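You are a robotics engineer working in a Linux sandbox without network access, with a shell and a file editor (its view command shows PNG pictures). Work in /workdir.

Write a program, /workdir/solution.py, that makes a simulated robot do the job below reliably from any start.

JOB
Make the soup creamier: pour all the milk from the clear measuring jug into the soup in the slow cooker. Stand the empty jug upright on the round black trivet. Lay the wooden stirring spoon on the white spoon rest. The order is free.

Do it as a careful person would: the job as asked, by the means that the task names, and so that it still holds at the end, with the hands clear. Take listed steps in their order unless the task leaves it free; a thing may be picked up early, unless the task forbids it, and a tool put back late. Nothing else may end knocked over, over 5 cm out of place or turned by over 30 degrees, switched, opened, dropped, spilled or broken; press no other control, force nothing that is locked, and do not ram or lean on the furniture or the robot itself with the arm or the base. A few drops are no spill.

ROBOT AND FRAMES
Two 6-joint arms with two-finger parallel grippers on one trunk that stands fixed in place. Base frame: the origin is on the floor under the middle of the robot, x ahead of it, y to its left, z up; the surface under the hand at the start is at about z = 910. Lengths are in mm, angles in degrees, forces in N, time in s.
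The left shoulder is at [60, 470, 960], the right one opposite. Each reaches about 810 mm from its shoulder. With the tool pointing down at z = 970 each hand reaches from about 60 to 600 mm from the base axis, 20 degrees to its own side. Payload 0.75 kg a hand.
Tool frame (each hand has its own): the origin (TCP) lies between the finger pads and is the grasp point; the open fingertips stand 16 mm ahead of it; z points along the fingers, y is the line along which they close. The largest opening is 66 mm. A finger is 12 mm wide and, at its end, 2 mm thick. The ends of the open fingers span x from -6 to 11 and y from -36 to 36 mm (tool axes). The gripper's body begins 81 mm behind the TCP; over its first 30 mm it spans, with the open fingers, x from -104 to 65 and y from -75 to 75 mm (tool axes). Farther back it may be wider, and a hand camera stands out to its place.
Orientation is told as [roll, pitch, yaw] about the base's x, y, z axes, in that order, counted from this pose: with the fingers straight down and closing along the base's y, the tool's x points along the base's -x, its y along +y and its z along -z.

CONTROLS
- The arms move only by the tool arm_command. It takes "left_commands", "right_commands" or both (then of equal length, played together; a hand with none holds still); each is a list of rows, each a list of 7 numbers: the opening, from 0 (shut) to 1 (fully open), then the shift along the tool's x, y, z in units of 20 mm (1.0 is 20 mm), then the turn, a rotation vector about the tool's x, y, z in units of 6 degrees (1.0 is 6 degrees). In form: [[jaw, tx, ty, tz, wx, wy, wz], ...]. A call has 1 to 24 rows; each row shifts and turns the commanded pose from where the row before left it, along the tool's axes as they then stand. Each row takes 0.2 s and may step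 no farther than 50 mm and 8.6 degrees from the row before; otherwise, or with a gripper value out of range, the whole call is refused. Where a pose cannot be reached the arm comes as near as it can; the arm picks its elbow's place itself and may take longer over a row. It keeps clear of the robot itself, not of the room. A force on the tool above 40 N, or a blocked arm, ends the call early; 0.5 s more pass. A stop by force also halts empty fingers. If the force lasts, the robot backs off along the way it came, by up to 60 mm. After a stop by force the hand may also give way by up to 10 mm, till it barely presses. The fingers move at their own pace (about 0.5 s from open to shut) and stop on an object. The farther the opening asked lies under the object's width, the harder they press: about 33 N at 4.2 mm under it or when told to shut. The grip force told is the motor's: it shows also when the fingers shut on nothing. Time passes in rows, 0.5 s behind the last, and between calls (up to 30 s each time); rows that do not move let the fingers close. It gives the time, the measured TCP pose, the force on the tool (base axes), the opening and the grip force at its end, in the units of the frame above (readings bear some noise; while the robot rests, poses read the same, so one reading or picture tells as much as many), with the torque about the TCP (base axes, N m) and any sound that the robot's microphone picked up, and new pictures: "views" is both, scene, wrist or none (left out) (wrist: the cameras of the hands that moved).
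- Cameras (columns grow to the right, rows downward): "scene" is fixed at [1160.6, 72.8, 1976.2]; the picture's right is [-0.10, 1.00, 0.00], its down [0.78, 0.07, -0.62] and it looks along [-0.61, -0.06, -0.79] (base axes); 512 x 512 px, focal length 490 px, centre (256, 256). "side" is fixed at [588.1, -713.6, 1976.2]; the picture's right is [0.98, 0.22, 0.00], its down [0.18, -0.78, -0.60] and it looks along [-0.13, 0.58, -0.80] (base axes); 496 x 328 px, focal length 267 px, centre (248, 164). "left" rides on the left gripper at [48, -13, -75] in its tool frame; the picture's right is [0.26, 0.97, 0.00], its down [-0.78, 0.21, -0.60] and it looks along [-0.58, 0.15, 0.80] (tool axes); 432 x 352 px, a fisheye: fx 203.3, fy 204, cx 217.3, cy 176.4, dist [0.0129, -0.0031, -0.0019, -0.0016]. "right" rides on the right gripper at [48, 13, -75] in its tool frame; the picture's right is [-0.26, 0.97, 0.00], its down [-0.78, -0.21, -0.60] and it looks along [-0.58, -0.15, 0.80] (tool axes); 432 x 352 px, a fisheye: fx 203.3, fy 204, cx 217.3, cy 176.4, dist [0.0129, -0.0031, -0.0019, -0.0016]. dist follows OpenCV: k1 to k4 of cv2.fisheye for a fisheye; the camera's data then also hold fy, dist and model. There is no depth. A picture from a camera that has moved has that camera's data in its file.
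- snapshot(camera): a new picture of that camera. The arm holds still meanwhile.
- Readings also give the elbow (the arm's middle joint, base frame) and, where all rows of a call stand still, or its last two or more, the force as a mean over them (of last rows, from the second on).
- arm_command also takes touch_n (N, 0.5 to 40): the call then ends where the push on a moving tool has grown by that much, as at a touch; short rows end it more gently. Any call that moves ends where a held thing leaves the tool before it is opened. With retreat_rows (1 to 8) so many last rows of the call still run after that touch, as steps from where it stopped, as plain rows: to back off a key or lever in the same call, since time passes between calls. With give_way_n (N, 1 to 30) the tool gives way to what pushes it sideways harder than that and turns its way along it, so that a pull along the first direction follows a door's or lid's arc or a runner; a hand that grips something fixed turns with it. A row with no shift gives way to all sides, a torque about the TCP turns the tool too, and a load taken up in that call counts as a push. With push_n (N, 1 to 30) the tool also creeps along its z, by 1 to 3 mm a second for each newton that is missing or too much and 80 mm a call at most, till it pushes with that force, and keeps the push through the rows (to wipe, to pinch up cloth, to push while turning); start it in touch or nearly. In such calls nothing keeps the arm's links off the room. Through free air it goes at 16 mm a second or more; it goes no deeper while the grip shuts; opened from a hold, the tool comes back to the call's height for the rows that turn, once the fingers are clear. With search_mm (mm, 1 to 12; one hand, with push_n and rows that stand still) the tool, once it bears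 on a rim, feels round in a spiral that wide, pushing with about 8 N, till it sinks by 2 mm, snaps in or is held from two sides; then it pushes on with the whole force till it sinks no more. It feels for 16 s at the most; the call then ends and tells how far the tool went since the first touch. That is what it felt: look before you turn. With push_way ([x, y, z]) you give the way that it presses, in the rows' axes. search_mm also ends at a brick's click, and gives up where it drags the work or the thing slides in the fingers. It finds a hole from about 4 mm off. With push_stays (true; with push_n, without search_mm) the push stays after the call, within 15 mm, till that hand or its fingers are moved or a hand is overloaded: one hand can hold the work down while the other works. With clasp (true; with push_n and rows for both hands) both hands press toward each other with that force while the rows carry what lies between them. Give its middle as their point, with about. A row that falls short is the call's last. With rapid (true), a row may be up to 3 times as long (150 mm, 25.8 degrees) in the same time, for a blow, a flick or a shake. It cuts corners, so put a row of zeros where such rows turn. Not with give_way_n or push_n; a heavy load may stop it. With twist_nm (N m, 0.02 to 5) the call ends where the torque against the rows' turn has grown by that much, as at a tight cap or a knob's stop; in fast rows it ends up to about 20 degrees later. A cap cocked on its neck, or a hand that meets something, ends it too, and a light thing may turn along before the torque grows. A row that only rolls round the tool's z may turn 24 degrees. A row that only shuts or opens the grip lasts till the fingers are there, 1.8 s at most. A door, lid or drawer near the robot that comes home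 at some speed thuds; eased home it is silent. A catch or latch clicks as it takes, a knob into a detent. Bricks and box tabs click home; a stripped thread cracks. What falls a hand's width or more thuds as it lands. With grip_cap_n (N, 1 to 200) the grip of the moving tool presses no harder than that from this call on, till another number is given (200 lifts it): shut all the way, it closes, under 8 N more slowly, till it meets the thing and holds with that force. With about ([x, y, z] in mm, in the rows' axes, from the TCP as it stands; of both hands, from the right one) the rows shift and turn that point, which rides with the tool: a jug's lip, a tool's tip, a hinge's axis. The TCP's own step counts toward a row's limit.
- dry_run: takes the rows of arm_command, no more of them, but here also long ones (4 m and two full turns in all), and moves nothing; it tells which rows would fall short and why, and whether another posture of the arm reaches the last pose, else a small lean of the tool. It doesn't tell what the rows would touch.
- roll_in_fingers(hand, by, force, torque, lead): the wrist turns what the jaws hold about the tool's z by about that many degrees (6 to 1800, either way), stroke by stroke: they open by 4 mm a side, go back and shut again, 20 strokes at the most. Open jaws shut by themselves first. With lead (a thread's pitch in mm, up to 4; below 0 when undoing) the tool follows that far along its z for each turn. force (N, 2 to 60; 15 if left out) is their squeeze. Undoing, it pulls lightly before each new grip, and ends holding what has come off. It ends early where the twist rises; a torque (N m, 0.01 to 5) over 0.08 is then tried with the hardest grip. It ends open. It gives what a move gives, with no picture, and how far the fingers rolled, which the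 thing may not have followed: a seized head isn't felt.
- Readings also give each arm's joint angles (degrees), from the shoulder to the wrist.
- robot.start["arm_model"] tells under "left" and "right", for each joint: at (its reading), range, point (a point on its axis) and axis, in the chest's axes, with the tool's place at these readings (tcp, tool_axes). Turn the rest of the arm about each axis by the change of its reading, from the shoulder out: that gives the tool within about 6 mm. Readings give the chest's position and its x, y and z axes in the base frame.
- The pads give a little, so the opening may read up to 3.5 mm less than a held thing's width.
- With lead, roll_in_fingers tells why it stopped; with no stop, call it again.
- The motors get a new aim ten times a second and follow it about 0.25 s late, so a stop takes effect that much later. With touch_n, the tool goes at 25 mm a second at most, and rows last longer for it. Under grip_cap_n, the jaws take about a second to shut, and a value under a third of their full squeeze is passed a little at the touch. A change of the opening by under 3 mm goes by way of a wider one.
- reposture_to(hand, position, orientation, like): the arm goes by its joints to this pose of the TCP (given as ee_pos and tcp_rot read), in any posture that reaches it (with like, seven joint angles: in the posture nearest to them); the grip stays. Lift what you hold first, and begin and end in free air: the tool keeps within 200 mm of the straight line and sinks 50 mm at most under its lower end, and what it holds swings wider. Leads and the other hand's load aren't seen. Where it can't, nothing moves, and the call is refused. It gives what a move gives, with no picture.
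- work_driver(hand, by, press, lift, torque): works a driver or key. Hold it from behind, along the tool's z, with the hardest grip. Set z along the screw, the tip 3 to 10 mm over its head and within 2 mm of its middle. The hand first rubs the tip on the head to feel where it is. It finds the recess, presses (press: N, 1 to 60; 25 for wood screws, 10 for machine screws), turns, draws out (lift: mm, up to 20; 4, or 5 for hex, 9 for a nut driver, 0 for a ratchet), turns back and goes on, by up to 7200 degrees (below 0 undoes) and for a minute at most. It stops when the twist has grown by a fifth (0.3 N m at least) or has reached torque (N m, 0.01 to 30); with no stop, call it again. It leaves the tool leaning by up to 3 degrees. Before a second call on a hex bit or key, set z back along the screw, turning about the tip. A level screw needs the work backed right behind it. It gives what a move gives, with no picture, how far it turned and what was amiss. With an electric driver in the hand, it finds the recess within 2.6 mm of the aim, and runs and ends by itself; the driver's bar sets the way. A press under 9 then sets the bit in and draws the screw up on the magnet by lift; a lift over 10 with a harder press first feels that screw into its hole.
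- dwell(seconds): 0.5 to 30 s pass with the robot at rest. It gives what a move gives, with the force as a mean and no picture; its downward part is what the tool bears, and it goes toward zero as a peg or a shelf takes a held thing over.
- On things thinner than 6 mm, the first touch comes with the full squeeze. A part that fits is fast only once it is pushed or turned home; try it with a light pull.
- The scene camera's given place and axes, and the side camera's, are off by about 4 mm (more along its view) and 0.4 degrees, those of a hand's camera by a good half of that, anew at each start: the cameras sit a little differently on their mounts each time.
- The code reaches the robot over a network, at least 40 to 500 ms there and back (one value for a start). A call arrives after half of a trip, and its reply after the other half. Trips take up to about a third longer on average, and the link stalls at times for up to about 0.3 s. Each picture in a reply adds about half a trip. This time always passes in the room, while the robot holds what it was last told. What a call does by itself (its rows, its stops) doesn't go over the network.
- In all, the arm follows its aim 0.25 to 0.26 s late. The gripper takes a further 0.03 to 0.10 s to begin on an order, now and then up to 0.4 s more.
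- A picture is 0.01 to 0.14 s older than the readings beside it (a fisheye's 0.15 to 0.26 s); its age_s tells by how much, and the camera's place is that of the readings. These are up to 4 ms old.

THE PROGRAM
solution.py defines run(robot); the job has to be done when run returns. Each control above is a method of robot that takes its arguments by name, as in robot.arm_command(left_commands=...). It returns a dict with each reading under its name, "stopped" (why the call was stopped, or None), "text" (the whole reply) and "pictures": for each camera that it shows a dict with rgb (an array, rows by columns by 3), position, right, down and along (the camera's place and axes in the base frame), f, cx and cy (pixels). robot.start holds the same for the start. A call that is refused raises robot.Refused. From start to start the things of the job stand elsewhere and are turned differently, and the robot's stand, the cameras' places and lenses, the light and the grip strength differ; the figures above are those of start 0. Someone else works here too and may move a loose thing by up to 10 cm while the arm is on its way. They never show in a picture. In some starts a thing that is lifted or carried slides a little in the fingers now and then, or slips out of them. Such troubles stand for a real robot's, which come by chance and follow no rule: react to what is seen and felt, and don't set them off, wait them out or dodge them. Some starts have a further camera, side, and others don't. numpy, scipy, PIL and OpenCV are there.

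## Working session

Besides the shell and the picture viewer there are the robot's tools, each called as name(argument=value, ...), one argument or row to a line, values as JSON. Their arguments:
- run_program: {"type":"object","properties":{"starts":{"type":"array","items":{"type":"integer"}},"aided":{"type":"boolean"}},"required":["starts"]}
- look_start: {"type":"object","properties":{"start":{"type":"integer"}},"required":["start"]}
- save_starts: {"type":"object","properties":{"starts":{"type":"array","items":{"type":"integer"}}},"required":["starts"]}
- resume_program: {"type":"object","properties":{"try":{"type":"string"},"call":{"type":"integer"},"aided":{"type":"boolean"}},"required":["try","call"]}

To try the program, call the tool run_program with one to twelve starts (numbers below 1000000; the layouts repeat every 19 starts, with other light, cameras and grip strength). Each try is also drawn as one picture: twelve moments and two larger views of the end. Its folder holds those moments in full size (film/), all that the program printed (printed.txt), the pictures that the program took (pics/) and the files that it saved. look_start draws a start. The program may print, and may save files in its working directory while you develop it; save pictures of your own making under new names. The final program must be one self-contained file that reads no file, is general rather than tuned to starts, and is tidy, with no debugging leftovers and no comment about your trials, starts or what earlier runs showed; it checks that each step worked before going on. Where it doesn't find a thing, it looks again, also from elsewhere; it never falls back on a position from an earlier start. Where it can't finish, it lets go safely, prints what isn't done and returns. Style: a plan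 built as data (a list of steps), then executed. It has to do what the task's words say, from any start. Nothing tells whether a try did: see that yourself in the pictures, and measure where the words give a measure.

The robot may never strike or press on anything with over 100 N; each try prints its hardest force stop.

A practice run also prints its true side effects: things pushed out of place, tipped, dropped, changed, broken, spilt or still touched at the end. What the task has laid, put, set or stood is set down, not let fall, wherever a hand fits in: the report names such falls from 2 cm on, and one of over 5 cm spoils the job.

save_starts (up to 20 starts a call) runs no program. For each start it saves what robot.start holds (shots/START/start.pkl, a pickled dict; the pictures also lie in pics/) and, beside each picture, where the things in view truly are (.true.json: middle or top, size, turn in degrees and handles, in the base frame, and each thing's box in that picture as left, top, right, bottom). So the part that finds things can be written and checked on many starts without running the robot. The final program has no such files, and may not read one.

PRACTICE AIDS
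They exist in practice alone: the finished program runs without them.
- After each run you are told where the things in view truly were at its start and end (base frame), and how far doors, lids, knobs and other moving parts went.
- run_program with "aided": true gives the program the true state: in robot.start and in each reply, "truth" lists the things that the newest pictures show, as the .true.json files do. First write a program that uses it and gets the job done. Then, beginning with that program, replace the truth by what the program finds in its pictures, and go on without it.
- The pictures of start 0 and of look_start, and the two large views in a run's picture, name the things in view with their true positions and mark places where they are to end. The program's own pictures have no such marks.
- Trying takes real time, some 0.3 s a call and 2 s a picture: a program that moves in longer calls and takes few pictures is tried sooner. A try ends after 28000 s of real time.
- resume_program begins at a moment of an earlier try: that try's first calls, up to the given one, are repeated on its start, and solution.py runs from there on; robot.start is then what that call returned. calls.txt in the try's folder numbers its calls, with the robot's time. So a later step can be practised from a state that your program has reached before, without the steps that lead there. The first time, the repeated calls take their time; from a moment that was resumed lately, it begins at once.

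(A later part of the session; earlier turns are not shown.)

```bash
cd /workdir; cat dev/e3.py; cat dev/dbg.py; cat dev/vis.py; cat runs/007_start0/printed.txt | cut -c1-260
```

```text
LIP=np.array([-72,0,145.])
def run(robot):
    T=things(robot.start['truth']); L=Arm(robot,'left')
    print(robot.dry_run(left_commands=L.rows([shift(300,260,1130)@pointing(-30,60),shift(280,200,1010)@pointing(0,15),shift(300,300,1050)@pointing(-40,30),shift(380,350,1030)@pointing(-90,25)]))['text'])
    J=truepose(T,'measuring jug'); side=1 if yaw_of(J)>0 else -1; phi=15
    G=shift(95.5,0,100)@pointing(-90*side,phi)
    C=np.array(T['stoneware crock']['centre']); V=np.array(T['trivet']['centre'])
    L.move(shift(z=90)@J@G@shift(z=-90)@turn(y=20), J@G@shift(z=-80)); show(L,'look')
    f=track(L.look(),JUG,J); print(difference(f.pose,J),f.merit); 
    L.move(f.pose@G@shift(z=-45)); L.settle(f.pose@G@shift(z=-45)); show(L,'pre')
    f=track(L.look(),JUG,f.pose); print(difference(f.pose,J),f.merit); 
    L.set_opening(36); L.move(f.pose@G@shift(z=4),mm=8); show(L,'in'); L.settle(f.pose@G@shift(z=4)); show(L,'in')
    g=track(L.look(),JUG,f.pose); print(difference(g.pose,J),g.merit,g.shown); tell(robot,'measuring jug')
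    L.set_opening(0); L.wait(3); show(L,'shut')
    g=track(L.look(),JUG,f.pose); print(difference(g.pose,J),g.merit,g.shown); tell(robot,'measuring jug')
    for dz in(15,15,30):
        L.move(shift(z=dz)@L.aim,mm=5); L.wait(3); show(L,'lift')
        g=track(L.look(),JUG,L.pose@inverse(G)); print(difference(g.pose,L.pose@inverse(G)),g.merit,g.shown); tell(robot,'measuring jug')
    spot=C[:2]-45*unit(C[:2]-L.shoulder[:2])
    def pour(th,z,back=0):
        s=spot-back*unit(C[:2]-L.shoulder[:2])
        c=[shift(*s,z)@turn(z=y+90*side)@turn(y=-th)@shift(*-LIP)@G for y in np.arange(-80,40,0.5)]
        return min(c,key=L.stretch)
    L.move(shift(z=1270-place(L.aim)[2])@L.aim,mm=15); show(L,'up'); tell(robot,'measuring jug')
    L.move(pour(15,1300,60),mm=12,degrees=3); show(L,'over'); tell(robot,'measuring jug')
    for th,z in((35,1265),(50,1230),(60,1210),(68,1200),(76,1190),(84,1180),(92,1175),(100,1175),(110,1175)):
        P=pour(th,z); L.move(P,mm=6,degrees=1.5); L.wait(3); show(L,'pour %d'%th); print('   jug centre wanted',carry(P@inverse(G),(14,0,72.5)),L.stretch(P).round(3)); L.look(); tell(robot,'measuring jug')
    L.wait(10)
    L.move(*[pour(th,z) for th,z in((84,1180),(60,1210),(35,1265))],pour(0,1310,80),mm=15,degrees=5); show(L,'back'); L.look(); tell(robot,'measuring jug')
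    y=L.bearing(V)+30
    P=shift(V[0],V[1],929)@turn(z=y+90*side)@G
    L.move(shift(z=230)@P,shift(z=40)@P); L.settle(shift(z=40)@P); show(L,'above'); L.look(); tell(robot,'measuring jug')
    for i in range(10):
        L.move(shift(z=-5)@L.aim); L.wait(3); show(L,'down'); print('   ',things(L.reading['truth'])['measuring jug'])
    L.set_opening(36); show(L,'open'); L.look(); tell(robot,'measuring jug')
    L.move(L.aim@shift(z=-70),mm=10); L.look(); tell(robot,'measuring jug')
import pickle
np.set_printoptions(suppress=True,precision=1,linewidth=200)
def things(t): return {o['name']:o for o in t}
def show(a,tag=''):
    r=a.reading;h=a.side
    extra=[l for l in r['text'].split('\n') if not any(l.startswith(k) for k in('time','left_','right_','chest','left joints','right joints'))]
    print(tag,'t',r['time'],'p',place(a.pose),'err',difference(a.pose,a.aim),'F',r.get(h+'_mean force',r[h+'_force']),'T',r[h+'_torque'],'w',a.width,r[h+'_gripper_force'],'q',np.delete(r[h+'_joint angles'],2),extra)
def tell(robot,name,cam='scene'):
    T=things(robot.snapshot(camera=cam)['truth']); o=T.get(name); print('    TRUE',o); return o
def truepose(T,name):
    o=T[name]; P=shift(o['centre'][0],o['centre'][1],TABLE)@turn(z=o['yaw'])
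    return P@shift(x=-14) if 'jug' in name else P
exec(open('/workdir/src/a_geom.py').read()+open('/workdir/src/b_vision.py').read())
from lib import load,truth,loadpic,Image,Rot,pickle,json
cv2.setNumThreads(1)
NAMES={'measuring jug':'measuring jug','slow cooker':'stoneware crock','trivet':'trivet','wooden spoon':'wooden spoon','spoon rest':'spoon rest'}
def truepose(T,shape):
    o=T[NAMES[shape.name]]; P=shift(o['centre'][0],o['centre'][1],TABLE)@turn(z=o['yaw'])
    return P@shift(x=-14) if shape is JUG else P
def toolof(p,hand):
    s=1 if hand=='right' else -1
    Rc=np.array([[-0.259*s,0.966,0],[-0.776,-0.208*s,-0.596],[-0.576,-0.154*s,0.803]]); Rw=np.array([p['right'],p['down'],p['along']])
    R=Rw.T@Rc; u,_,v=np.linalg.svd(R); T=np.eye(4); T[:3,:3]=u@v; T[:3,3]=np.array(p['position'])-T[:3,:3]@[48,13*s,-75]; return T
def overlay(view,items,S=2,r=None):
    im=np.uint8(np.clip(view.rgb,0,255)); im=im.copy(); im[view.shown<.5]=im[view.shown<.5]*[0.6,0.6,1]
    im=cv2.resize(im,None,fx=S,fy=S,interpolation=cv2.INTER_CUBIC)
    for shape,pose in items:
        _,px,_=trace(view,shape.outline,pose)
        for a in (px+.5)*S-.5:
            if np.abs(a).max()<5000: cv2.circle(im,tuple(np.int32(a*8)),7,(255,0,0),-1,cv2.LINE_AA,3)
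    if r:
        m=(((px.min(0)+px.max(0))/2)*S).astype(int); im=np.array(Image.fromarray(im).crop((m[0]-r,m[1]-r,m[0]+r,m[1]+r)))
    return im
def sheet(ims,cols,path='/workdir/dev/c.png'):
    h=max(i.shape[0] for i in ims); w=max(i.shape[1] for i in ims); W=np.zeros((h*((len(ims)+cols-1)//cols),w*cols,3),np.uint8)
    for k,i in enumerate(ims): W[(k//cols)*h:][:i.shape[0],(k%cols)*w:][:,:i.shape[1]]=i
    Image.fromarray(W).save(path)
def label(im,t): return cv2.putText(np.ascontiguousarray(im),t,(3,14),0,0.45,(255,255,0),1,cv2.LINE_AA)
left hand would fall short: row 3, 4 (row 3: the arm can't take that pose from this posture; short by 12.0 mm and 5.0 degrees; another posture of the arm reaches the last pose)
look t 4.6 p [ 302.7  246.6 1034.4] err [-0.   0.1  3.7 -0.3  0.2  0. ] F [2.7, -0.5, 5.6] T [-0.08, 0.33, -0.33] w 66.0 0.0 q [ 77.4 -13.5 140.1 -84.8  70.9 124.2] []
[ -9.5 -15.6   4.1  -0.   -0.4   1.2] 0.5792591717141052
pre t 9.4 p [ 324.4  229.6 1025.3] err [-1.6  1.4 -0.9  0.7 -0.3  0.2] F [-4.8, 7.3, -1.7] T [0.1, -0.34, 0.23] w 66.0 0.0 q [ 73.8  -6.9 136.1 -87.6  69.5 126.6] []
[ -9.7 -15.    4.    0.1   0.2  -0.8] 0.6223812008130368
in t 15.7 p [ 374.7  233.4 1011.8] err [-1.2  2.2 -1.3  0.5 -0.2  0.3] F [-9.2, 9.1, 2.0] T [0.05, -0.19, 0.38] w 36.1 0.1 q [ 62.6  -3.6 135.2 -97.1  59.4 129.2] []
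in t 16.8 p [ 376.9  231.4 1013.3] err [-0.2  2.4 -1.1  0.5 -0.4  0.3] F [-7.1, 10.0, 0.8] T [-0.02, -0.22, 0.33] w 36.0 0.0 q [ 62.3  -3.5 134.7 -97.3  58.9 129.2] []
[ -9.1 -15.2   1.2   0.4  -0.1  -0.4] 0.4426307367526996 0.32315022
    TRUE {'name': 'measuring jug', 'centre': [382.0, 162.0, 983.0], 'size': [173.0, 120.0, 145.0], 'yaw': 89.0, 'tilt': 0, 'foot_top_z': [910.0, 1056.0], 'handles': [[383.0, 243.0, 990.0]]}
shut t 22.9 p [ 378.   230.6 1014.1] err [ 0.9  1.6 -0.3  0.4 -0.5  0.2] F [-3.81, 2.7, 1.34] T [-0.02, -0.14, 0.25] w 8.7 32.8 q [ 62.2  -3.4 134.5 -97.4  58.7 129.3] []
[-11.7 -15.6   1.2   0.   -1.4  -6.9] 0.33316451732048347 0.26395652
    TRUE {'name': 'measuring jug', 'centre': [382.0, 161.0, 983.0], 'size': [173.0, 120.0, 145.0], 'yaw': 89.0, 'tilt': 1, 'foot_top_z': [909.0, 1056.0], 'handles': [[383.0, 242.0, 989.0]]}
lift t 28.7 p [ 378.3  229.6 1018.5] err [  1.2   0.6 -10.9   1.7   0.3   0.1] F [0.74, -1.87, -10.35] T [0.06, -0.35, 0.21] w 8.6 33.3 q [ 62.2  -4.1 133.5 -95.5  58.3 125.6] []
[-6.7  1.5 -2.4  0.8 -1.4 -4.8] 0.3511597292181272 0.2690583
    TRUE {'name': 'measuring jug', 'centre': [382.0, 161.0, 985.0], 'size': [173.0, 120.0, 145.0], 'yaw': 89.0, 'tilt': 2, 'foot_top_z': [910.0, 1060.0], 'handles': [[383.0, 241.0, 994.0]]}
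lift t 34.4 p [ 378.3  229.9 1029.1] err [  1.2   0.9 -15.3   3.    0.9   0.2] F [0.81, -2.08, -13.15] T [0.33, -0.22, 0.17] w 8.6 33.1 q [ 62.2  -5.5 132.2 -92.9  58.1 120.7] []
[-6.3  3.9 -2.   2.9  3.4  3. ] 0.3187587570412786 0.27942824
    TRUE {'name': 'measuring jug', 'centre': [385.0, 163.0, 989.0], 'size': [173.0, 120.0, 145.0], 'yaw': 91.0, 'tilt': 6, 'foot_top_z': [908.0, 1071.0], 'handles': [[383.0, 242.0, 1005.0]]}
lift t 40.8 p [ 378.4  228.9 1058.4] err [  1.3  -0.1 -16.    3.1   0.9   0.1] F [0.73, -2.97, -12.77] T [0.37, -0.21, 0.21] w 8.7 32.9 q [ 62.3  -8.9 129.1 -88.8  58.  112.8] []
[ 1.   4.7 -6.8  2.7  0.4  7. ] 0.26680173644997424 0.279564
    TRUE {'name': 'measuring jug', 'centre': [387.0, 162.0, 1016.0], 'size': [173.0, 120.0, 145.0], 'yaw': 92.0, 'tilt': 7, 'foot_top_z': [933.0, 1100.0], 'handles': [[383.0, 241.0, 1033.0]]}
up t 47.2 p [ 377.3  224.8 1260.7] err [ 0.2 -4.2 -9.3  2.1  0.5 -0.2] F [-2.5, 5.5, -12.4] T [0.19, -0.26, -0.31] w 8.7 32.7 q [ 62.7 -15.5  95.9 -67.8  66.4  69.8] []
    TRUE {'name': 'measuring jug', 'centre': [384.0, 153.0, 1217.0], 'size': [173.0, 120.0, 145.0], 'yaw': 91.0, 'tilt': 6, 'foot_top_z': [1135.0, 1299.0], 'handles': [[382.0, 233.0, 1232.0]]}
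over t 53.1 p [ 494.5  448.3 1293.4] err [-0.6 -2.4 -6.5  0.9  1.5 -0. ] F [-12.3, 2.3, -13.2] T [0.35, 0.34, 0.45] w 8.7 32.8 q [ 20.8 -13.7  88.  -56.4  53.5  39.4] []
    TRUE {'name': 'measuring jug', 'centre': [522.0, 392.0, 1231.0], 'size': [173.0, 120.0, 145.0], 'yaw': 110.0, 'tilt': 20, 'foot_top_z': [1132.0, 1330.0], 'handles': [[496.0, 461.0, 1266.0]]}
pour 35 t 58.9 p [ 570.8  423.2 1317. ] err [ 2.4 -0.7 -7.2  0.5  0.8  0.2] F [-14.21, 7.17, -16.32] T [0.25, -0.23, -0.21] w 8.7 33.3 q [ 20.4   2.5  67.1 -56.   54.2  16.1] []
   jug centre wanted [ 580.7  374.4 1254.9] 0.886
    TRUE {'name': 'measuring jug', 'centre': [588.0, 386.0, 1237.0], 'size': [173.0, 120.0, 145.0], 'yaw': 105.0, 'tilt': 39, 'foot_top_z': [1124.0, 1349.0], 'handles': [[572.0, 442.0, 1293.0]]}
pour 50 t 65.8 p [ 590.1  406.7 1322.1] err [ 0.8  0.1 -7.3 -0.1  1.   0.4] F [-11.4, 4.0, -10.3] T [-0.05, 0.28, 0.33] w 8.7 33.3 q [ 20.5   5.4  64.  -55.6  50.3   0.4] []
   jug centre wanted [ 593.4  375.6 1249.3] 0.898
    TRUE {'name': 'measuring jug', 'centre': [599.0, 388.0, 1233.0], 'size': [173.0, 120.0, 145.0], 'yaw': 98.0, 'tilt': 53, 'foot_top_z': [1119.0, 1347.0], 'handles': [[592.0, 430.0, 1302.0]]}
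pour 60 t 72.0 p [ 607.3  387.4 1324.2] err [ 2.7 -1.  -8.4  0.1  1.2  0.7] F [-10.06, 3.95, -8.56] T [-0.05, 0.31, 0.33] w 8.7 33.0 q [ 20.7   8.   61.6 -54.2  45.9 -11.1] []
   jug centre wanted [ 605.1  371.5 1248.2] 0.905
    TRUE {'name': 'measuring jug', 'centre': [613.0, 382.0, 1232.0], 'size': [173.0, 120.0, 145.0], 'yaw': 92.0, 'tilt': 62, 'foot_top_z': [1121.0, 1344.0], 'handles': [[612.0, 413.0, 1307.0]]}
pour 68 t 78.0 p [ 617.4  368.5 1330.2] err [ 2.3 -1.4 -8.2  0.   1.3  0.3] F [-16.81, 4.92, -14.22] T [0.02, 0.3, 0.37] w 8.6 32.4 q [ 20.7   9.2  59.8 -51.   41.2 -22.1] []
   jug centre wanted [ 614.8  364.9 1252.6] 0.912
    TRUE {'name': 'measuring jug', 'centre': [623.0, 375.0, 1238.0], 'size': [173.0, 120.0, 145.0], 'yaw': 86.0, 'tilt': 70, 'foot_top_z': [1131.0, 1346.0], 'handles': [[624.0, 396.0, 1316.0]]}
pour 76 t 84.0 p [ 625.6  348.5 1334.5] err [ 2.4  0.  -7.1  0.   1.   0.5] F [-15.26, 5.34, -12.03] T [0.04, 0.29, 0.38] w 8.3 33.4 q [ 20.6  10.1  59.3 -47.4  35.3 -32.9] []
   jug centre wanted [ 624.4  355.3 1255.9] 0.914
    TRUE {'name': 'measuring jug', 'centre': [634.0, 366.0, 1244.0], 'size': [173.0, 120.0, 145.0], 'yaw': 80.0, 'tilt': 77, 'foot_top_z': [1142.0, 1345.0], 'handles': [[635.0, 376.0, 1324.0]]}
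pour 84 t 90.0 p [ 628.5  325.7 1336.3] err [ 2.5  0.4 -5.6 -0.1  0.8  0.6] F [-5.78, 2.35, -2.9] T [-0.02, 0.36, 0.3] w 8.3 32.7 q [ 20.7  10.2  60.3 -43.   28.9 -44.1] []
   jug centre wanted [ 631.5  343.3 1258. ] 0.909
    TRUE {'name': 'measuring jug', 'centre': [642.0, 353.0, 1248.0], 'size': [173.0, 120.0, 145.0], 'yaw': 75.0, 'tilt': 85, 'foot_top_z': [1154.0, 1341.0], 'handles': [[641.0, 354.0, 1329.0]]}
pour 92 t 96.4 p [ 628.7  298.8 1337. ] err [ 5.  -2.7 -7.   0.1  0.8  0.2] F [3.92, -3.82, 4.15] T [0.03, 0.35, 0.26] w 8.3 32.5 q [ 20.7  10.3  61.6 -33.7  21.9 -60. ] []
   jug centre wanted [ 636.1  329.2 1263.5] 0.903
    TRUE {'name': 'measuring jug', 'centre': [650.0, 335.0, 1252.0], 'size': [173.0, 120.0, 145.0], 'yaw': -117.0, 'tilt': 92, 'foot_top_z': [1163.0, 1342.0], 'handles': [[645.0, 326.0, 1332.0]]}
pour 100 t 102.7 p [ 626.1  272.8 1331.5] err [ 10.4  -6.  -16.3   0.3   1.8  -0. ] F [12.33, -7.61, 7.94] T [0.1, 0.46, 0.16] w 8.3 32.9 q [ 20.7  10.3  63.5 -16.4  16.  -83.8] []
   jug centre wanted [ 636.9  314.1 1272.3] 0.896
    TRUE {'name': 'measuring jug', 'centre': [655.0, 316.0, 1253.0], 'size': [173.0, 120.0, 145.0], 'yaw': -118.0, 'tilt': 100, 'foot_top_z': [1154.0, 1352.0], 'handles': [[644.0, 298.0, 1331.0]]}
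pour 110 t 109.1 p [ 612.6  247.7 1324.1] err [ 14.1  -6.3 -23.7   0.8   2.4  -0.1] F [20.3, -5.44, 8.11] T [0.15, 0.39, -0.1] w 8.3 32.7 q [  20.7    8.7   68.2   19.7   11.1 -128.4] []
   jug centre wanted [ 631.9  296.  1280.6] 0.878
    TRUE {'name': 'measuring jug', 'centre': [653.0, 296.0, 1255.0], 'size': [173.0, 120.0, 145.0], 'yaw': -126.0, 'tilt': 109, 'foot_top_z': [1147.0, 1364.0], 'handles': [[632.0, 269.0, 1329.0]]}
back t 121.7 p [ 481.9  447.5 1254.8] err [  7.7  -3.1 -10.2   0.7   1.4   0.3] F [11.2, -5.4, 6.9] T [0.08, 0.31, 0.31] w 8.3 32.8 q [ 20.6 -18.2  99.3 -58.9  48.2  60.5] []
    TRUE {'name': 'measuring jug', 'centre': [515.0, 380.0, 1214.0], 'size': [173.0, 120.0, 145.0], 'yaw': 112.0, 'tilt': 3, 'foot_top_z': [1136.0, 1292.0], 'handles': [[484.0, 454.0, 1225.0]]}
above t 136.6 p [ 464.3    5.3 1064.1] err [  4.3  -3.6 -18.8   2.    0.4  -0.1] F [5.4, -7.9, -1.7] T [0.01, 0.21, -0.41] w 8.3 33.4 q [ 58.5  20.7  89.2 -93.3  30.7 103.2] []
    TRUE {'name': 'measuring jug', 'centre': [441.0, -59.0, 1030.0], 'size': [173.0, 120.0, 145.0], 'yaw': 66.0, 'tilt': 3, 'foot_top_z': [952.0, 1108.0], 'handles': [[473.0, 15.0, 1039.0]]}
down t 141.3 p [ 463.7    6.1 1062.3] err [  3.7  -2.8 -15.6   1.8   0.3  -0.1] F [7.11, -9.02, -0.14] T [0.07, 0.15, -0.32] w 8.3 32.8 q [ 58.5  20.7  89.7 -94.4  30.8 104.5] []
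    {'name': 'measuring jug', 'centre': [441.0, -58.0, 1028.0], 'size': [173.0, 120.0, 145.0], 'yaw': 66.0, 'tilt': 3, 'foot_top_z': [951.0, 1106.0], 'handles': [[473.0, 15.0, 1038.0]]}
down t 143.8 p [ 463.4    6.2 1061.8] err [  3.4  -2.7 -11.1   1.5  -0.1  -0.2] F [3.64, -8.42, 0.68] T [0.11, -0.07, 0.22] w 8.3 33.1 q [ 58.5  20.7  90.2 -96.2  30.8 106.4] []
    {'name': 'measuring jug', 'centre': [441.0, -58.0, 1028.0], 'size': [173.0, 120.0, 145.0], 'yaw': 66.0, 'tilt': 4, 'foot_top_z': [950.0, 1106.0], 'handles': [[473.0, 15.0, 1038.0]]}
down t 146.4 p [ 462.9    6.4 1060.9] err [ 2.9 -2.5 -7.   1.1 -0.3 -0.4] F [2.65, -4.53, 2.27] T [0.09, 0.05, -0.02] w 8.3 33.1 q [ 58.5  20.7  90.7 -97.7  30.8 108.2] []
    {'name': 'measuring jug', 'centre': [440.0, -58.0, 1027.0], 'size': [173.0, 120.0, 145.0], 'yaw': 66.0, 'tilt': 4, 'foot_top_z': [949.0, 1106.0], 'handles': [[473.0, 15.0, 1036.0]]}
down t 149.0 p [ 462.7    6.3 1060.2] err [ 2.7 -2.6 -2.7  0.9 -0.5 -0.3] F [1.59, -1.76, 3.54] T [0.11, 0.15, -0.3] w 8.3 33.0 q [ 58.5  20.7  90.9 -98.7  30.8 109.3] []
    {'name': 'measuring jug', 'centre': [440.0, -58.0, 1027.0], 'size': [173.0, 120.0, 145.0], 'yaw': 66.0, 'tilt': 4, 'foot_top_z': [949.0, 1105.0], 'handles': [[473.0, 15.0, 1036.0]]}
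down t 151.6 p [ 462.2    7.3 1056.6] err [ 2.2 -1.6 -1.3  0.7 -0.6 -0.4] F [1.53, -1.07, 3.96] T [0.1, 0.17, -0.37] w 8.3 32.8 q [  58.5   20.8   91.7 -100.2   30.9  111.1] []
    {'name': 'measuring jug', 'centre': [440.0, -57.0, 1024.0], 'size': [173.0, 120.0, 145.0], 'yaw': 66.0, 'tilt': 4, 'foot_top_z': [945.0, 1102.0], 'handles': [[472.0, 16.0, 1032.0]]}
down t 154.1 p [ 462.     7.5 1052. ] err [ 2.  -1.4 -0.9  0.7 -0.5 -0.3] F [1.49, -0.59, 3.82] T [0.11, 0.19, -0.34] w 8.3 32.2 q [  58.5   21.1   92.2 -101.6   31.2  112.7] []
    {'name': 'measuring jug', 'centre': [440.0, -57.0, 1019.0], 'size': [173.0, 120.0, 145.0], 'yaw': 66.0, 'tilt': 4, 'foot_top_z': [941.0, 1097.0], 'handles': [[472.0, 17.0, 1028.0]]}
down t 156.6 p [ 461.8    8.  1045.5] err [ 1.8 -0.9 -2.4  0.8 -0.5 -0.2] F [-0.01, 2.57, 2.95] T [0.12, 0.15, -0.37] w 8.3 33.0 q [  58.5   21.5   92.8 -103.1   31.4  114.5] []
    {'name': 'measuring jug', 'centre': [440.0, -56.0, 1012.0], 'size': [173.0, 120.0, 145.0], 'yaw': 66.0, 'tilt': 4, 'foot_top_z': [934.0, 1091.0], 'handles': [[472.0, 17.0, 1021.0]]}
down t 159.2 p [ 461.9    7.5 1041.2] err [ 1.9 -1.4 -1.7  0.7 -0.5 -0.2] F [1.45, -0.44, 4.21] T [0.09, 0.24, -0.34] w 8.3 32.7 q [  58.5   21.9   93.  -104.2   31.6  115.8] []
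    {'name': 'measuring jug', 'centre': [440.0, -57.0, 1008.0], 'size': [173.0, 120.0, 145.0], 'yaw': 66.0, 'tilt': 4, 'foot_top_z': [930.0, 1087.0], 'handles': [[472.0, 17.0, 1017.0]]}
down t 161.8 p [ 462.2    7.2 1036.6] err [ 2.2 -1.7 -1.3  0.4 -0.4 -0.2] F [1.49, -0.14, 4.73] T [0.08, 0.29, -0.36] w 8.3 32.8 q [  58.5   22.3   93.3 -105.4   31.8  117.6] []
    {'name': 'measuring jug', 'centre': [440.0, -57.0, 1005.0], 'size': [173.0, 120.0, 145.0], 'yaw': 66.0, 'tilt': 4, 'foot_top_z': [927.0, 1083.0], 'handles': [[472.0, 16.0, 1013.0]]}
down t 164.4 p [ 462.5    7.  1035.3] err [ 2.5 -1.9  2.4 -0.1 -0.4 -0. ] F [0.95, 0.88, 5.29] T [0.0, 0.37, -0.31] w 8.1 33.0 q [  58.5   22.5   93.5 -106.4   32.   119.1] []
    {'name': 'measuring jug', 'centre': [440.0, -57.0, 1004.0], 'size': [173.0, 120.0, 145.0], 'yaw': 66.0, 'tilt': 4, 'foot_top_z': [928.0, 1081.0], 'handles': [[472.0, 16.0, 1012.0]]}
open t 166.1 p [ 462.4    7.1 1034.5] err [ 2.4 -1.8  1.6  0.1 -0.5 -0.1] F [-0.44, 2.31, 3.64] T [0.04, -0.01, -0.14] w 36.4 0.0 q [  58.5   22.6   93.5 -106.4   32.   118.9] []
    TRUE {'name': 'measuring jug', 'centre': [444.0, -58.0, 1001.0], 'size': [173.0, 120.0, 145.0], 'yaw': 66.0, 'tilt': 0, 'foot_top_z': [929.0, 1074.0], 'handles': [[476.0, 15.0, 1009.0]]}
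    TRUE {'name': 'measuring jug', 'centre': [444.0, -58.0, 1001.0], 'size': [173.0, 120.0, 145.0], 'yaw': 66.0, 'tilt': 0, 'foot_top_z': [929.0, 1074.0], 'handles': [[476.0, 15.0, 1009.0]]}
```

View /workdir/runs/007_start0/film.png

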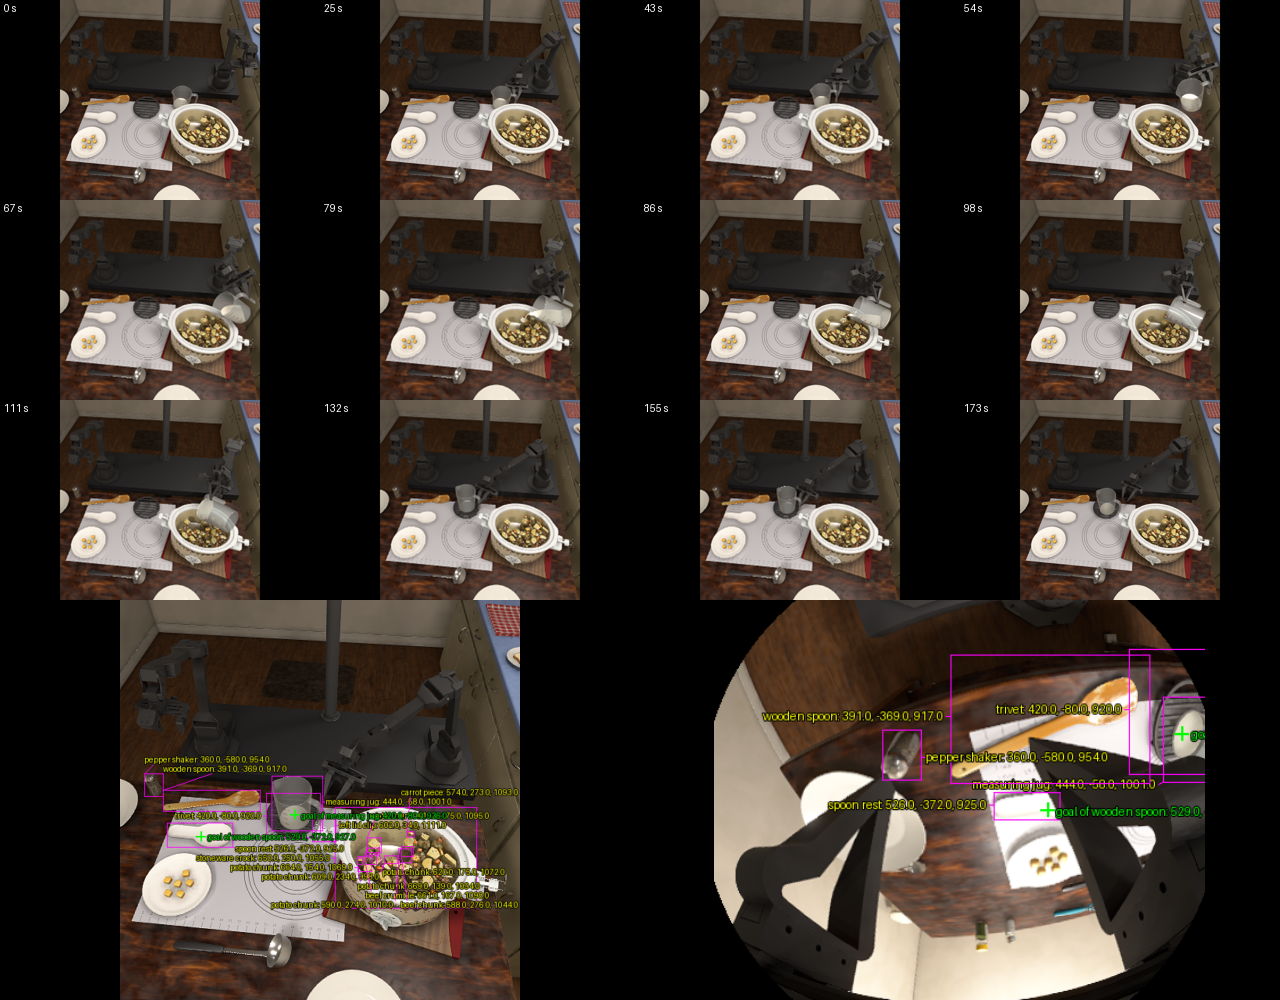

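```bash
cd /workdir; ls runs/007_start0 runs/007_start0/pics | head -120; cat dev/mont.py; cat dev/lib.py
```

```text
runs/007_start0:
calls.txt
film
film.png
pics
printed.txt
solution.py

runs/007_start0/pics:
000_left.json
000_left.png
000_right.json
000_right.png
000_scene.json
000_scene.png
000_side.json
000_side.png
005_left.json
005_left.png
009_left.json
009_left.png
015_left.json
015_left.png
016_scene.json
016_scene.png
020_left.json
020_left.png
021_scene.json
021_scene.png
025_left.json
025_left.png
026_scene.json
026_scene.png
030_left.json
030_left.png
031_scene.json
031_scene.png
035_left.json
035_left.png
037_scene.json
037_scene.png
039_scene.json
039_scene.png
042_scene.json
042_scene.png
047_left.json
047_left.png
048_scene.json
048_scene.png
053_left.json
053_left.png
054_scene.json
054_scene.png
059_left.json
059_left.png
060_scene.json
060_scene.png
065_left.json
065_left.png
066_scene.json
066_scene.png
071_left.json
071_left.png
072_scene.json
072_scene.png
077_left.json
077_left.png
078_scene.json
078_scene.png
083_left.json
083_left.png
084_scene.json
084_scene.png
089_left.json
089_left.png
090_scene.json
090_scene.png
094_left.json
094_left.png
096_scene.json
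096_scene.png
102_left.json
102_left.png
103_scene.json
103_scene.png
112_left.json
112_left.png
113_scene.json
113_scene.png
139_left.json
139_left.png
140_scene.json
140_scene.png
143_left.json
143_left.png
144_scene.json
144_scene.png
import sys
from PIL import Image,ImageDraw
# usage: mont.py cols scale files...
cols=int(sys.argv[1]); sc=float(sys.argv[2]); fs=sys.argv[3:]
ims=[Image.open(f).convert('RGB') for f in fs]
ims=[i.resize((int(i.width*sc),int(i.height*sc)),Image.BICUBIC) for i in ims]
w=max(i.width for i in ims);h=max(i.height for i in ims)
W=Image.new('RGB',(w*cols,h*((len(ims)+cols-1)//cols)))
for k,i in enumerate(ims):
    ImageDraw.Draw(i).text((3,3),'/'.join(fs[k].split('/')[-3::2]),fill=(255,255,0)); W.paste(i,((k%cols)*w,(k//cols)*h))
W.save('/workdir/dev/c.png')
import json,pickle,numpy as np,cv2
from PIL import Image
from scipy.spatial.transform import Rotation as Rot
def load(s): return pickle.load(open(f'/workdir/shots/{s}/start.pkl','rb'))
def truth(s,cam='scene'):
    t=json.load(open(f'/workdir/shots/{s}/pics/000_{cam}.true.json'))
    return {o['name']:o for o in t['things']}
def loadpic(path):
    p=json.load(open(path[:-4]+'.json')); p['rgb']=np.array(Image.open(path).convert('RGB')); return p
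def proj(p,X):
    R=np.array([p['right'],p['down'],p['along']],float)
    c=(np.asarray(X,float)-np.array(p['position']))@R.T
    if p.get('model')=='fisheye':
        r=np.hypot(c[...,0],c[...,1])+1e-9; th=np.arctan2(r,c[...,2]); k=p['dist']; t2=np.minimum(th,1.5)**2
        d=th*(1+t2*(k[0]+t2*(k[1]+t2*(k[2]+t2*k[3]))))
        return np.stack([p['cx']+p['f']*d*c[...,0]/r,p['cy']+p['fy']*d*c[...,1]/r],-1)
    return np.stack([p['cx']+p['f']*c[...,0]/c[...,2],p['cy']+p['f']*c[...,1]/c[...,2]],-1)
def ortho(p,z,x0=200,x1=900,y0=-700,y1=550,res=1.0):
    xs=np.arange(x1,x0,-res); ys=np.arange(y1,y0,-res)
    X,Y=np.meshgrid(xs,ys,indexing='ij')
    uv=proj(p,np.stack([X,Y,np.full_like(X,z,dtype=float)],-1)).astype(np.float32)
    return cv2.remap(p['rgb'],uv[...,0],uv[...,1],cv2.INTER_CUBIC)
def oo(p,z,c,yaw,hl,hw,S=4,step=10):
    u,v=np.meshgrid(np.arange(-hl,hl,1/S),np.arange(-hw,hw,1/S)); a=np.radians(yaw)
    X=np.stack([c[0]+u*np.cos(a)-v*np.sin(a),c[1]+u*np.sin(a)+v*np.cos(a),u*0+z],-1); uv=proj(p,X).astype(np.float32)
    im=cv2.remap(p['rgb'],uv[...,0],uv[...,1],cv2.INTER_CUBIC)
    for x in range(-hl,hl,step):
        for y in range(-hw,hw,step): cv2.circle(im,(int((x+hl)*S),int((y+hw)*S)),2 if x%50==0 and y%50==0 else 0,(255,0,0),-1)
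    return im
```

```bash
cd /workdir; P=runs/007_start0/pics; python3 dev/mont.py 4 1 $P/*_left.png
```

```text
(no output)
```

View /workdir/dev/c.png

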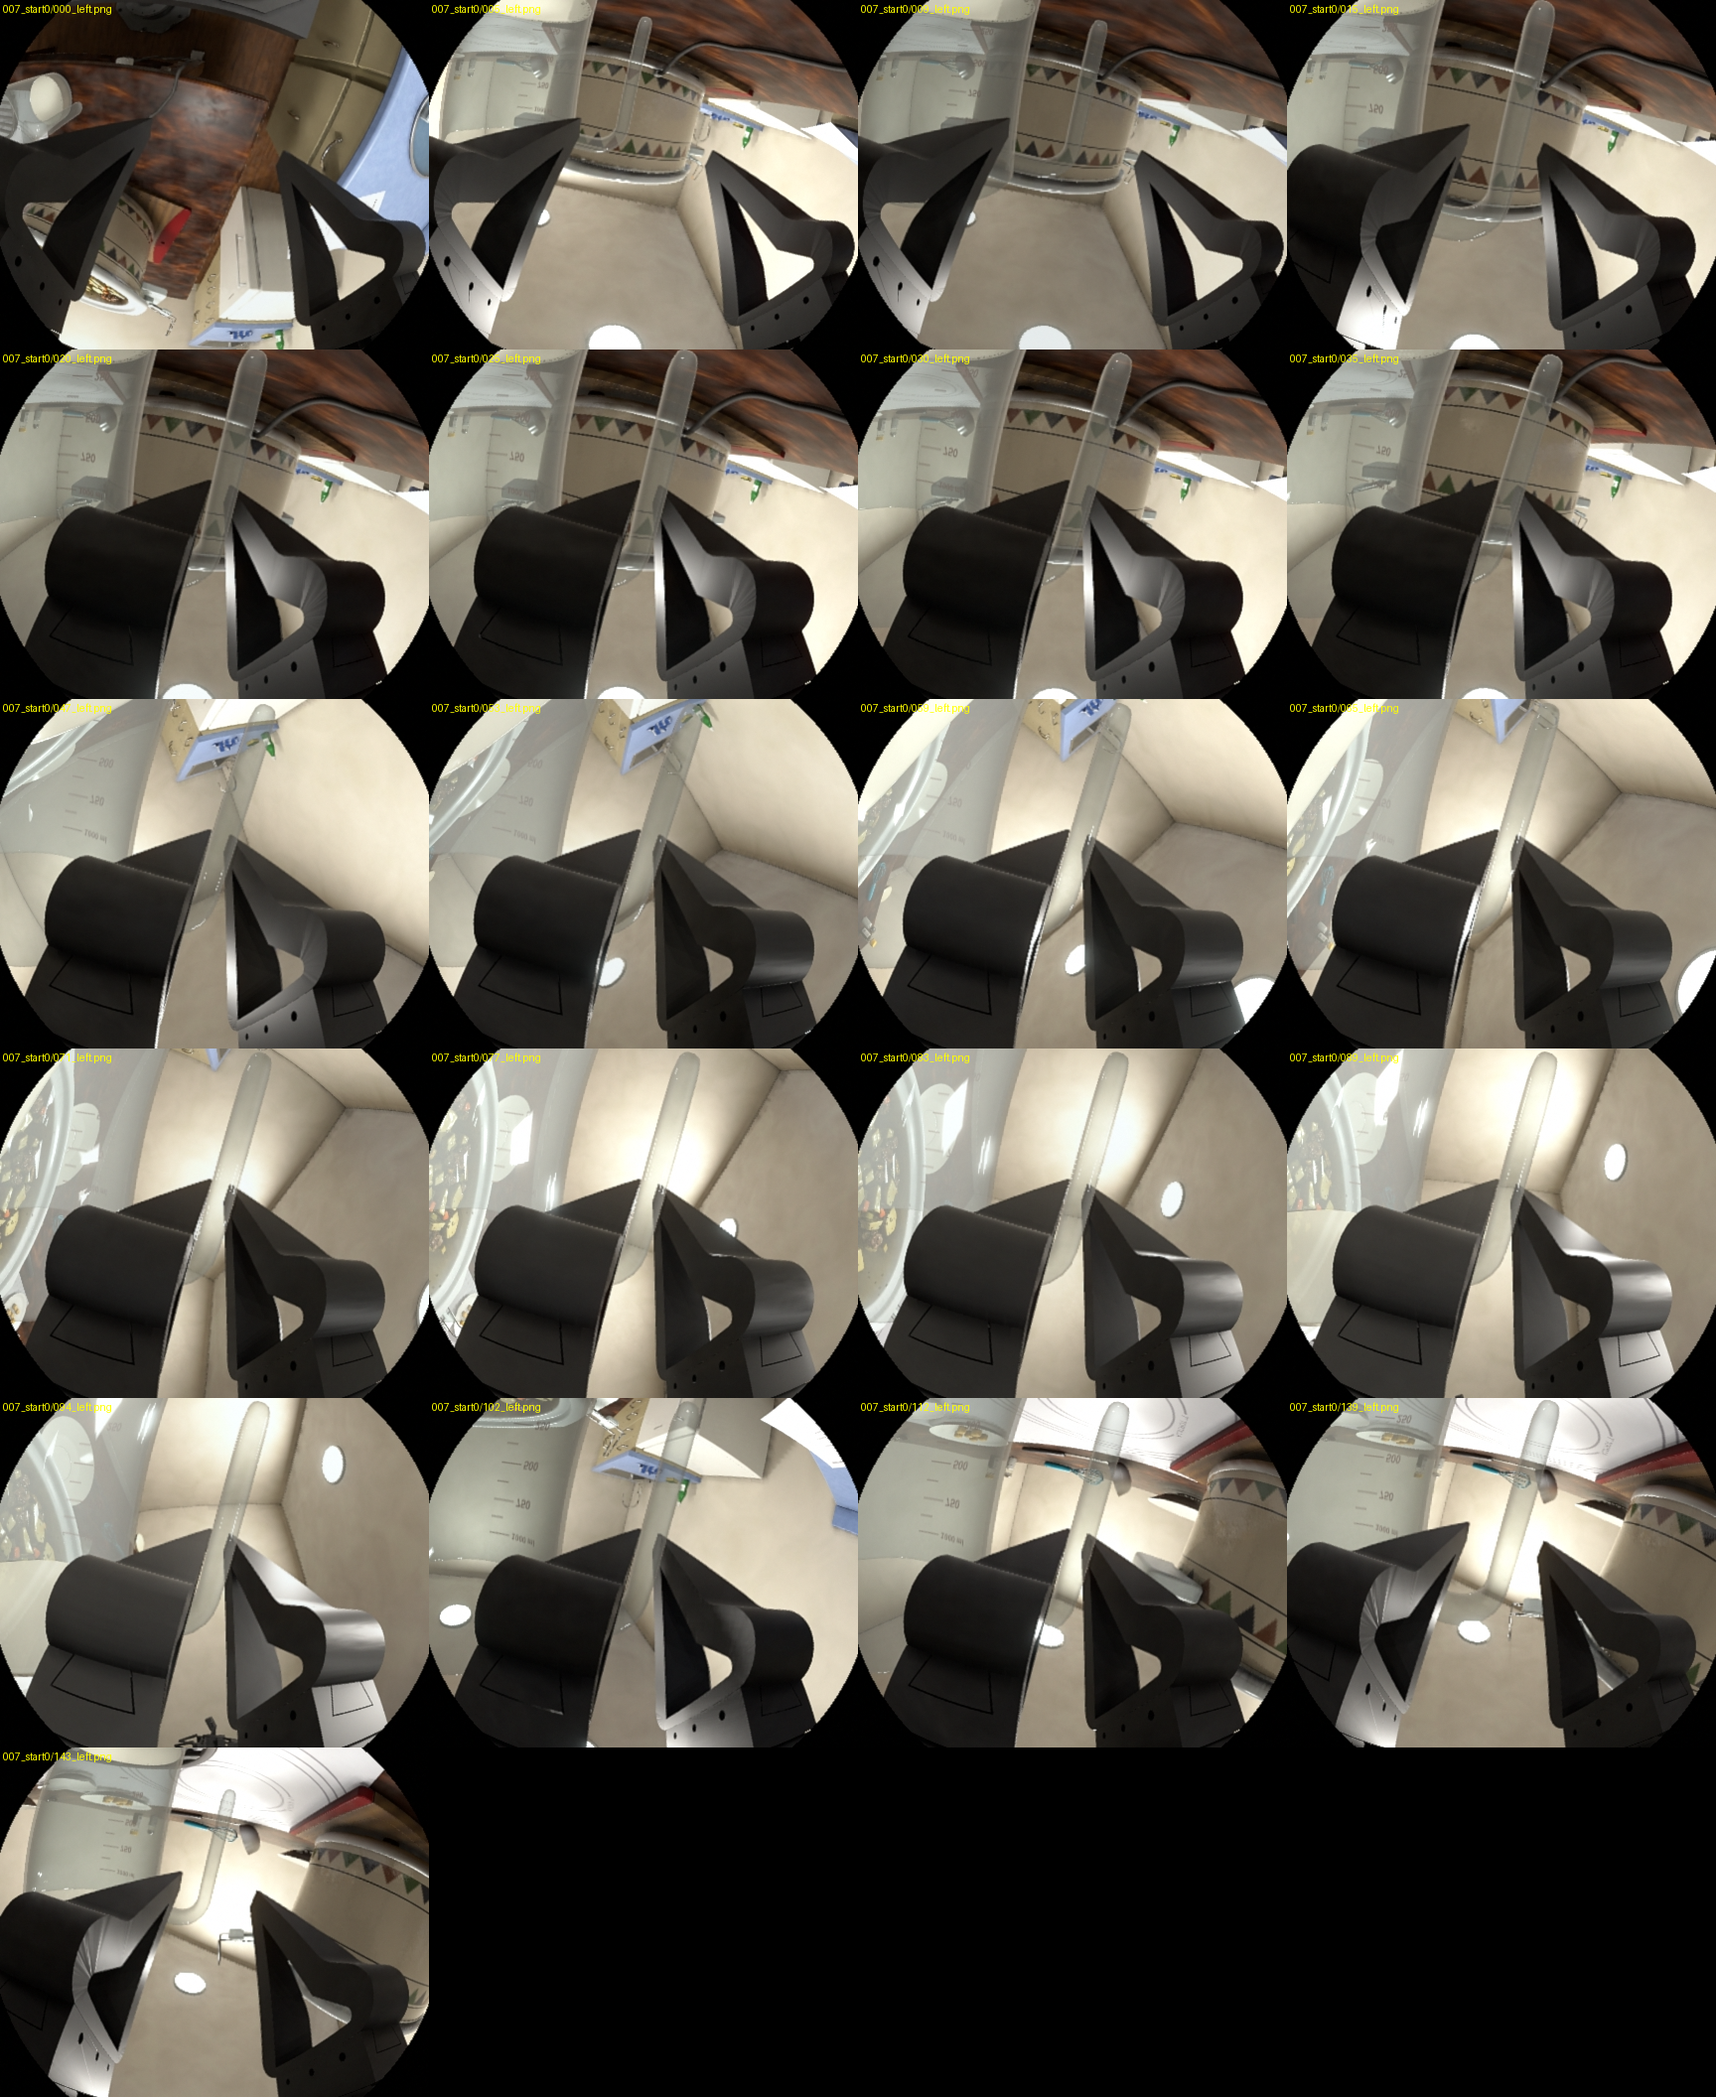

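```bash
cd /workdir; python3 - <<'E'
from PIL import Image,ImageDraw
import glob
fs=sorted(glob.glob('runs/007_start0/pics/*_scene.png'))[6:]
W=Image.new('RGB',(4*440,4*400))
for k,f in enumerate(fs[:16]):
    box=(292,180,512,380) if k<11 else (130,170,350,370)
    i=Image.open(f).convert('RGB').crop(box).resize((440,400),Image.BICUBIC); ImageDraw.Draw(i).text((3,3),f[-13:],fill=(255,255,0)); W.paste(i,((k%4)*440,(k//4)*400))
W.save('dev/c.png')
E
```

```text
(no output)
```

View /workdir/dev/c.png

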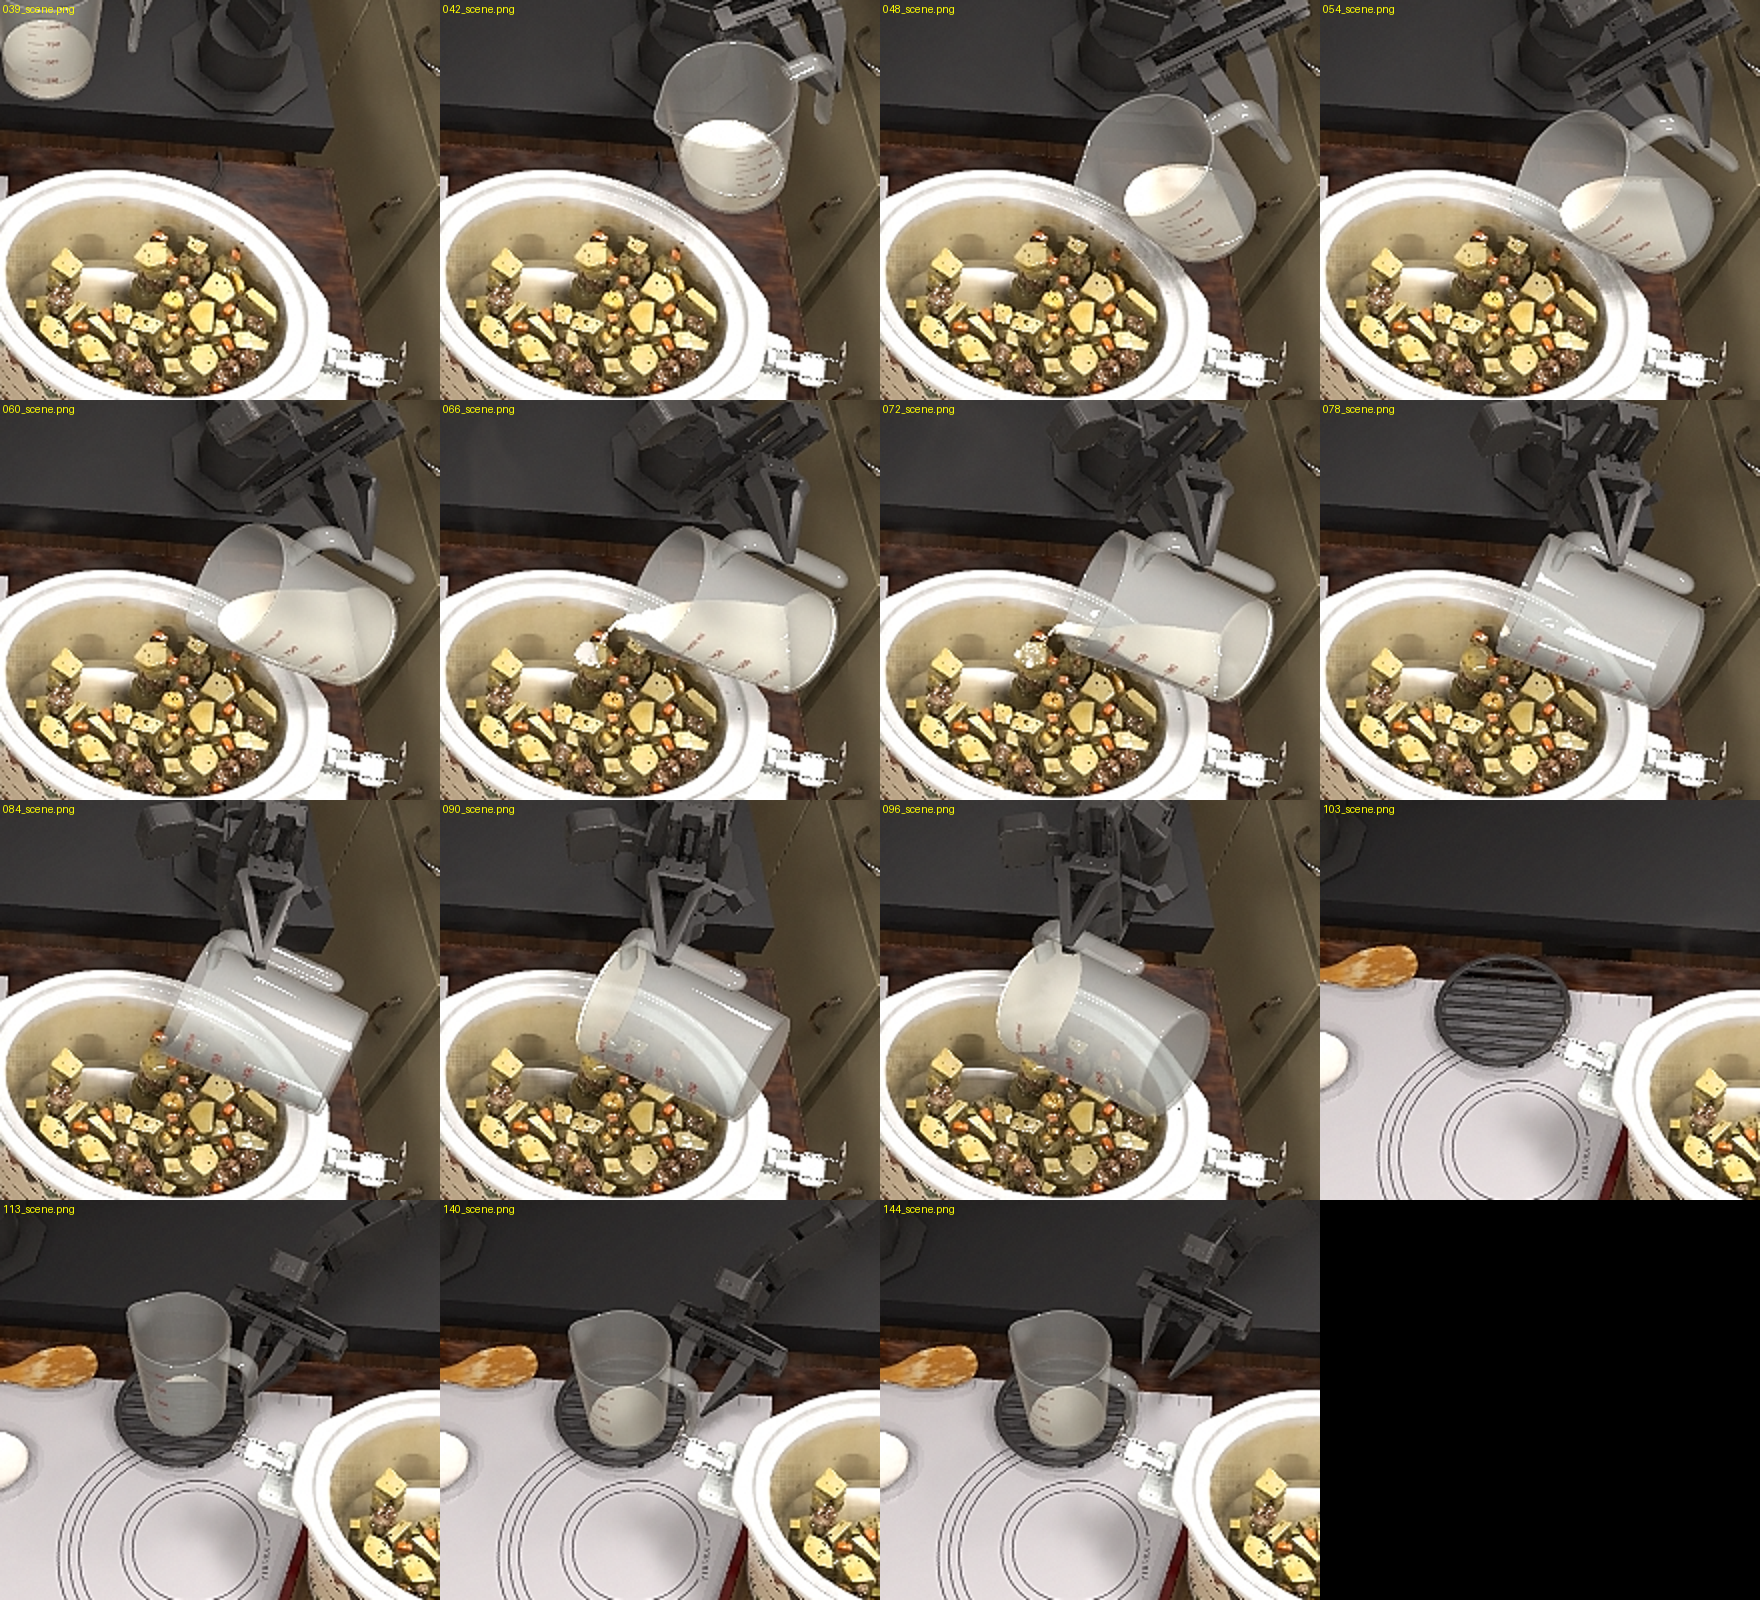

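```bash
cd /workdir; ls runs/007_start0/film; python3 - <<'E'
from PIL import Image,ImageDraw
P='runs/007_start0/pics/'
W=Image.new('RGB',(3*600,2*600))
for k,(f,box) in enumerate([('000_scene',(275,205,355,285)),('113_scene',(180,205,270,295)),('144_scene',(180,205,270,295)),('084_scene',(360,220,490,350)),('090_scene',(350,220,480,350)),('096_scene',(340,220,470,350))]):
    i=Image.open(P+f+'.png').convert('RGB').crop(box).resize((600,600),Image.BICUBIC); ImageDraw.Draw(i).text((3,3),f,fill=(255,255,0)); W.paste(i,((k%3)*600,(k//3)*600))
W.save('dev/c.png')
E
```

```text
00_0s.png
01_25s.png
02_43s.png
03_54s.png
04_67s.png
05_79s.png
06_86s.png
07_98s.png
08_111s.png
09_132s.png
10_155s.png
11_173s.png
```

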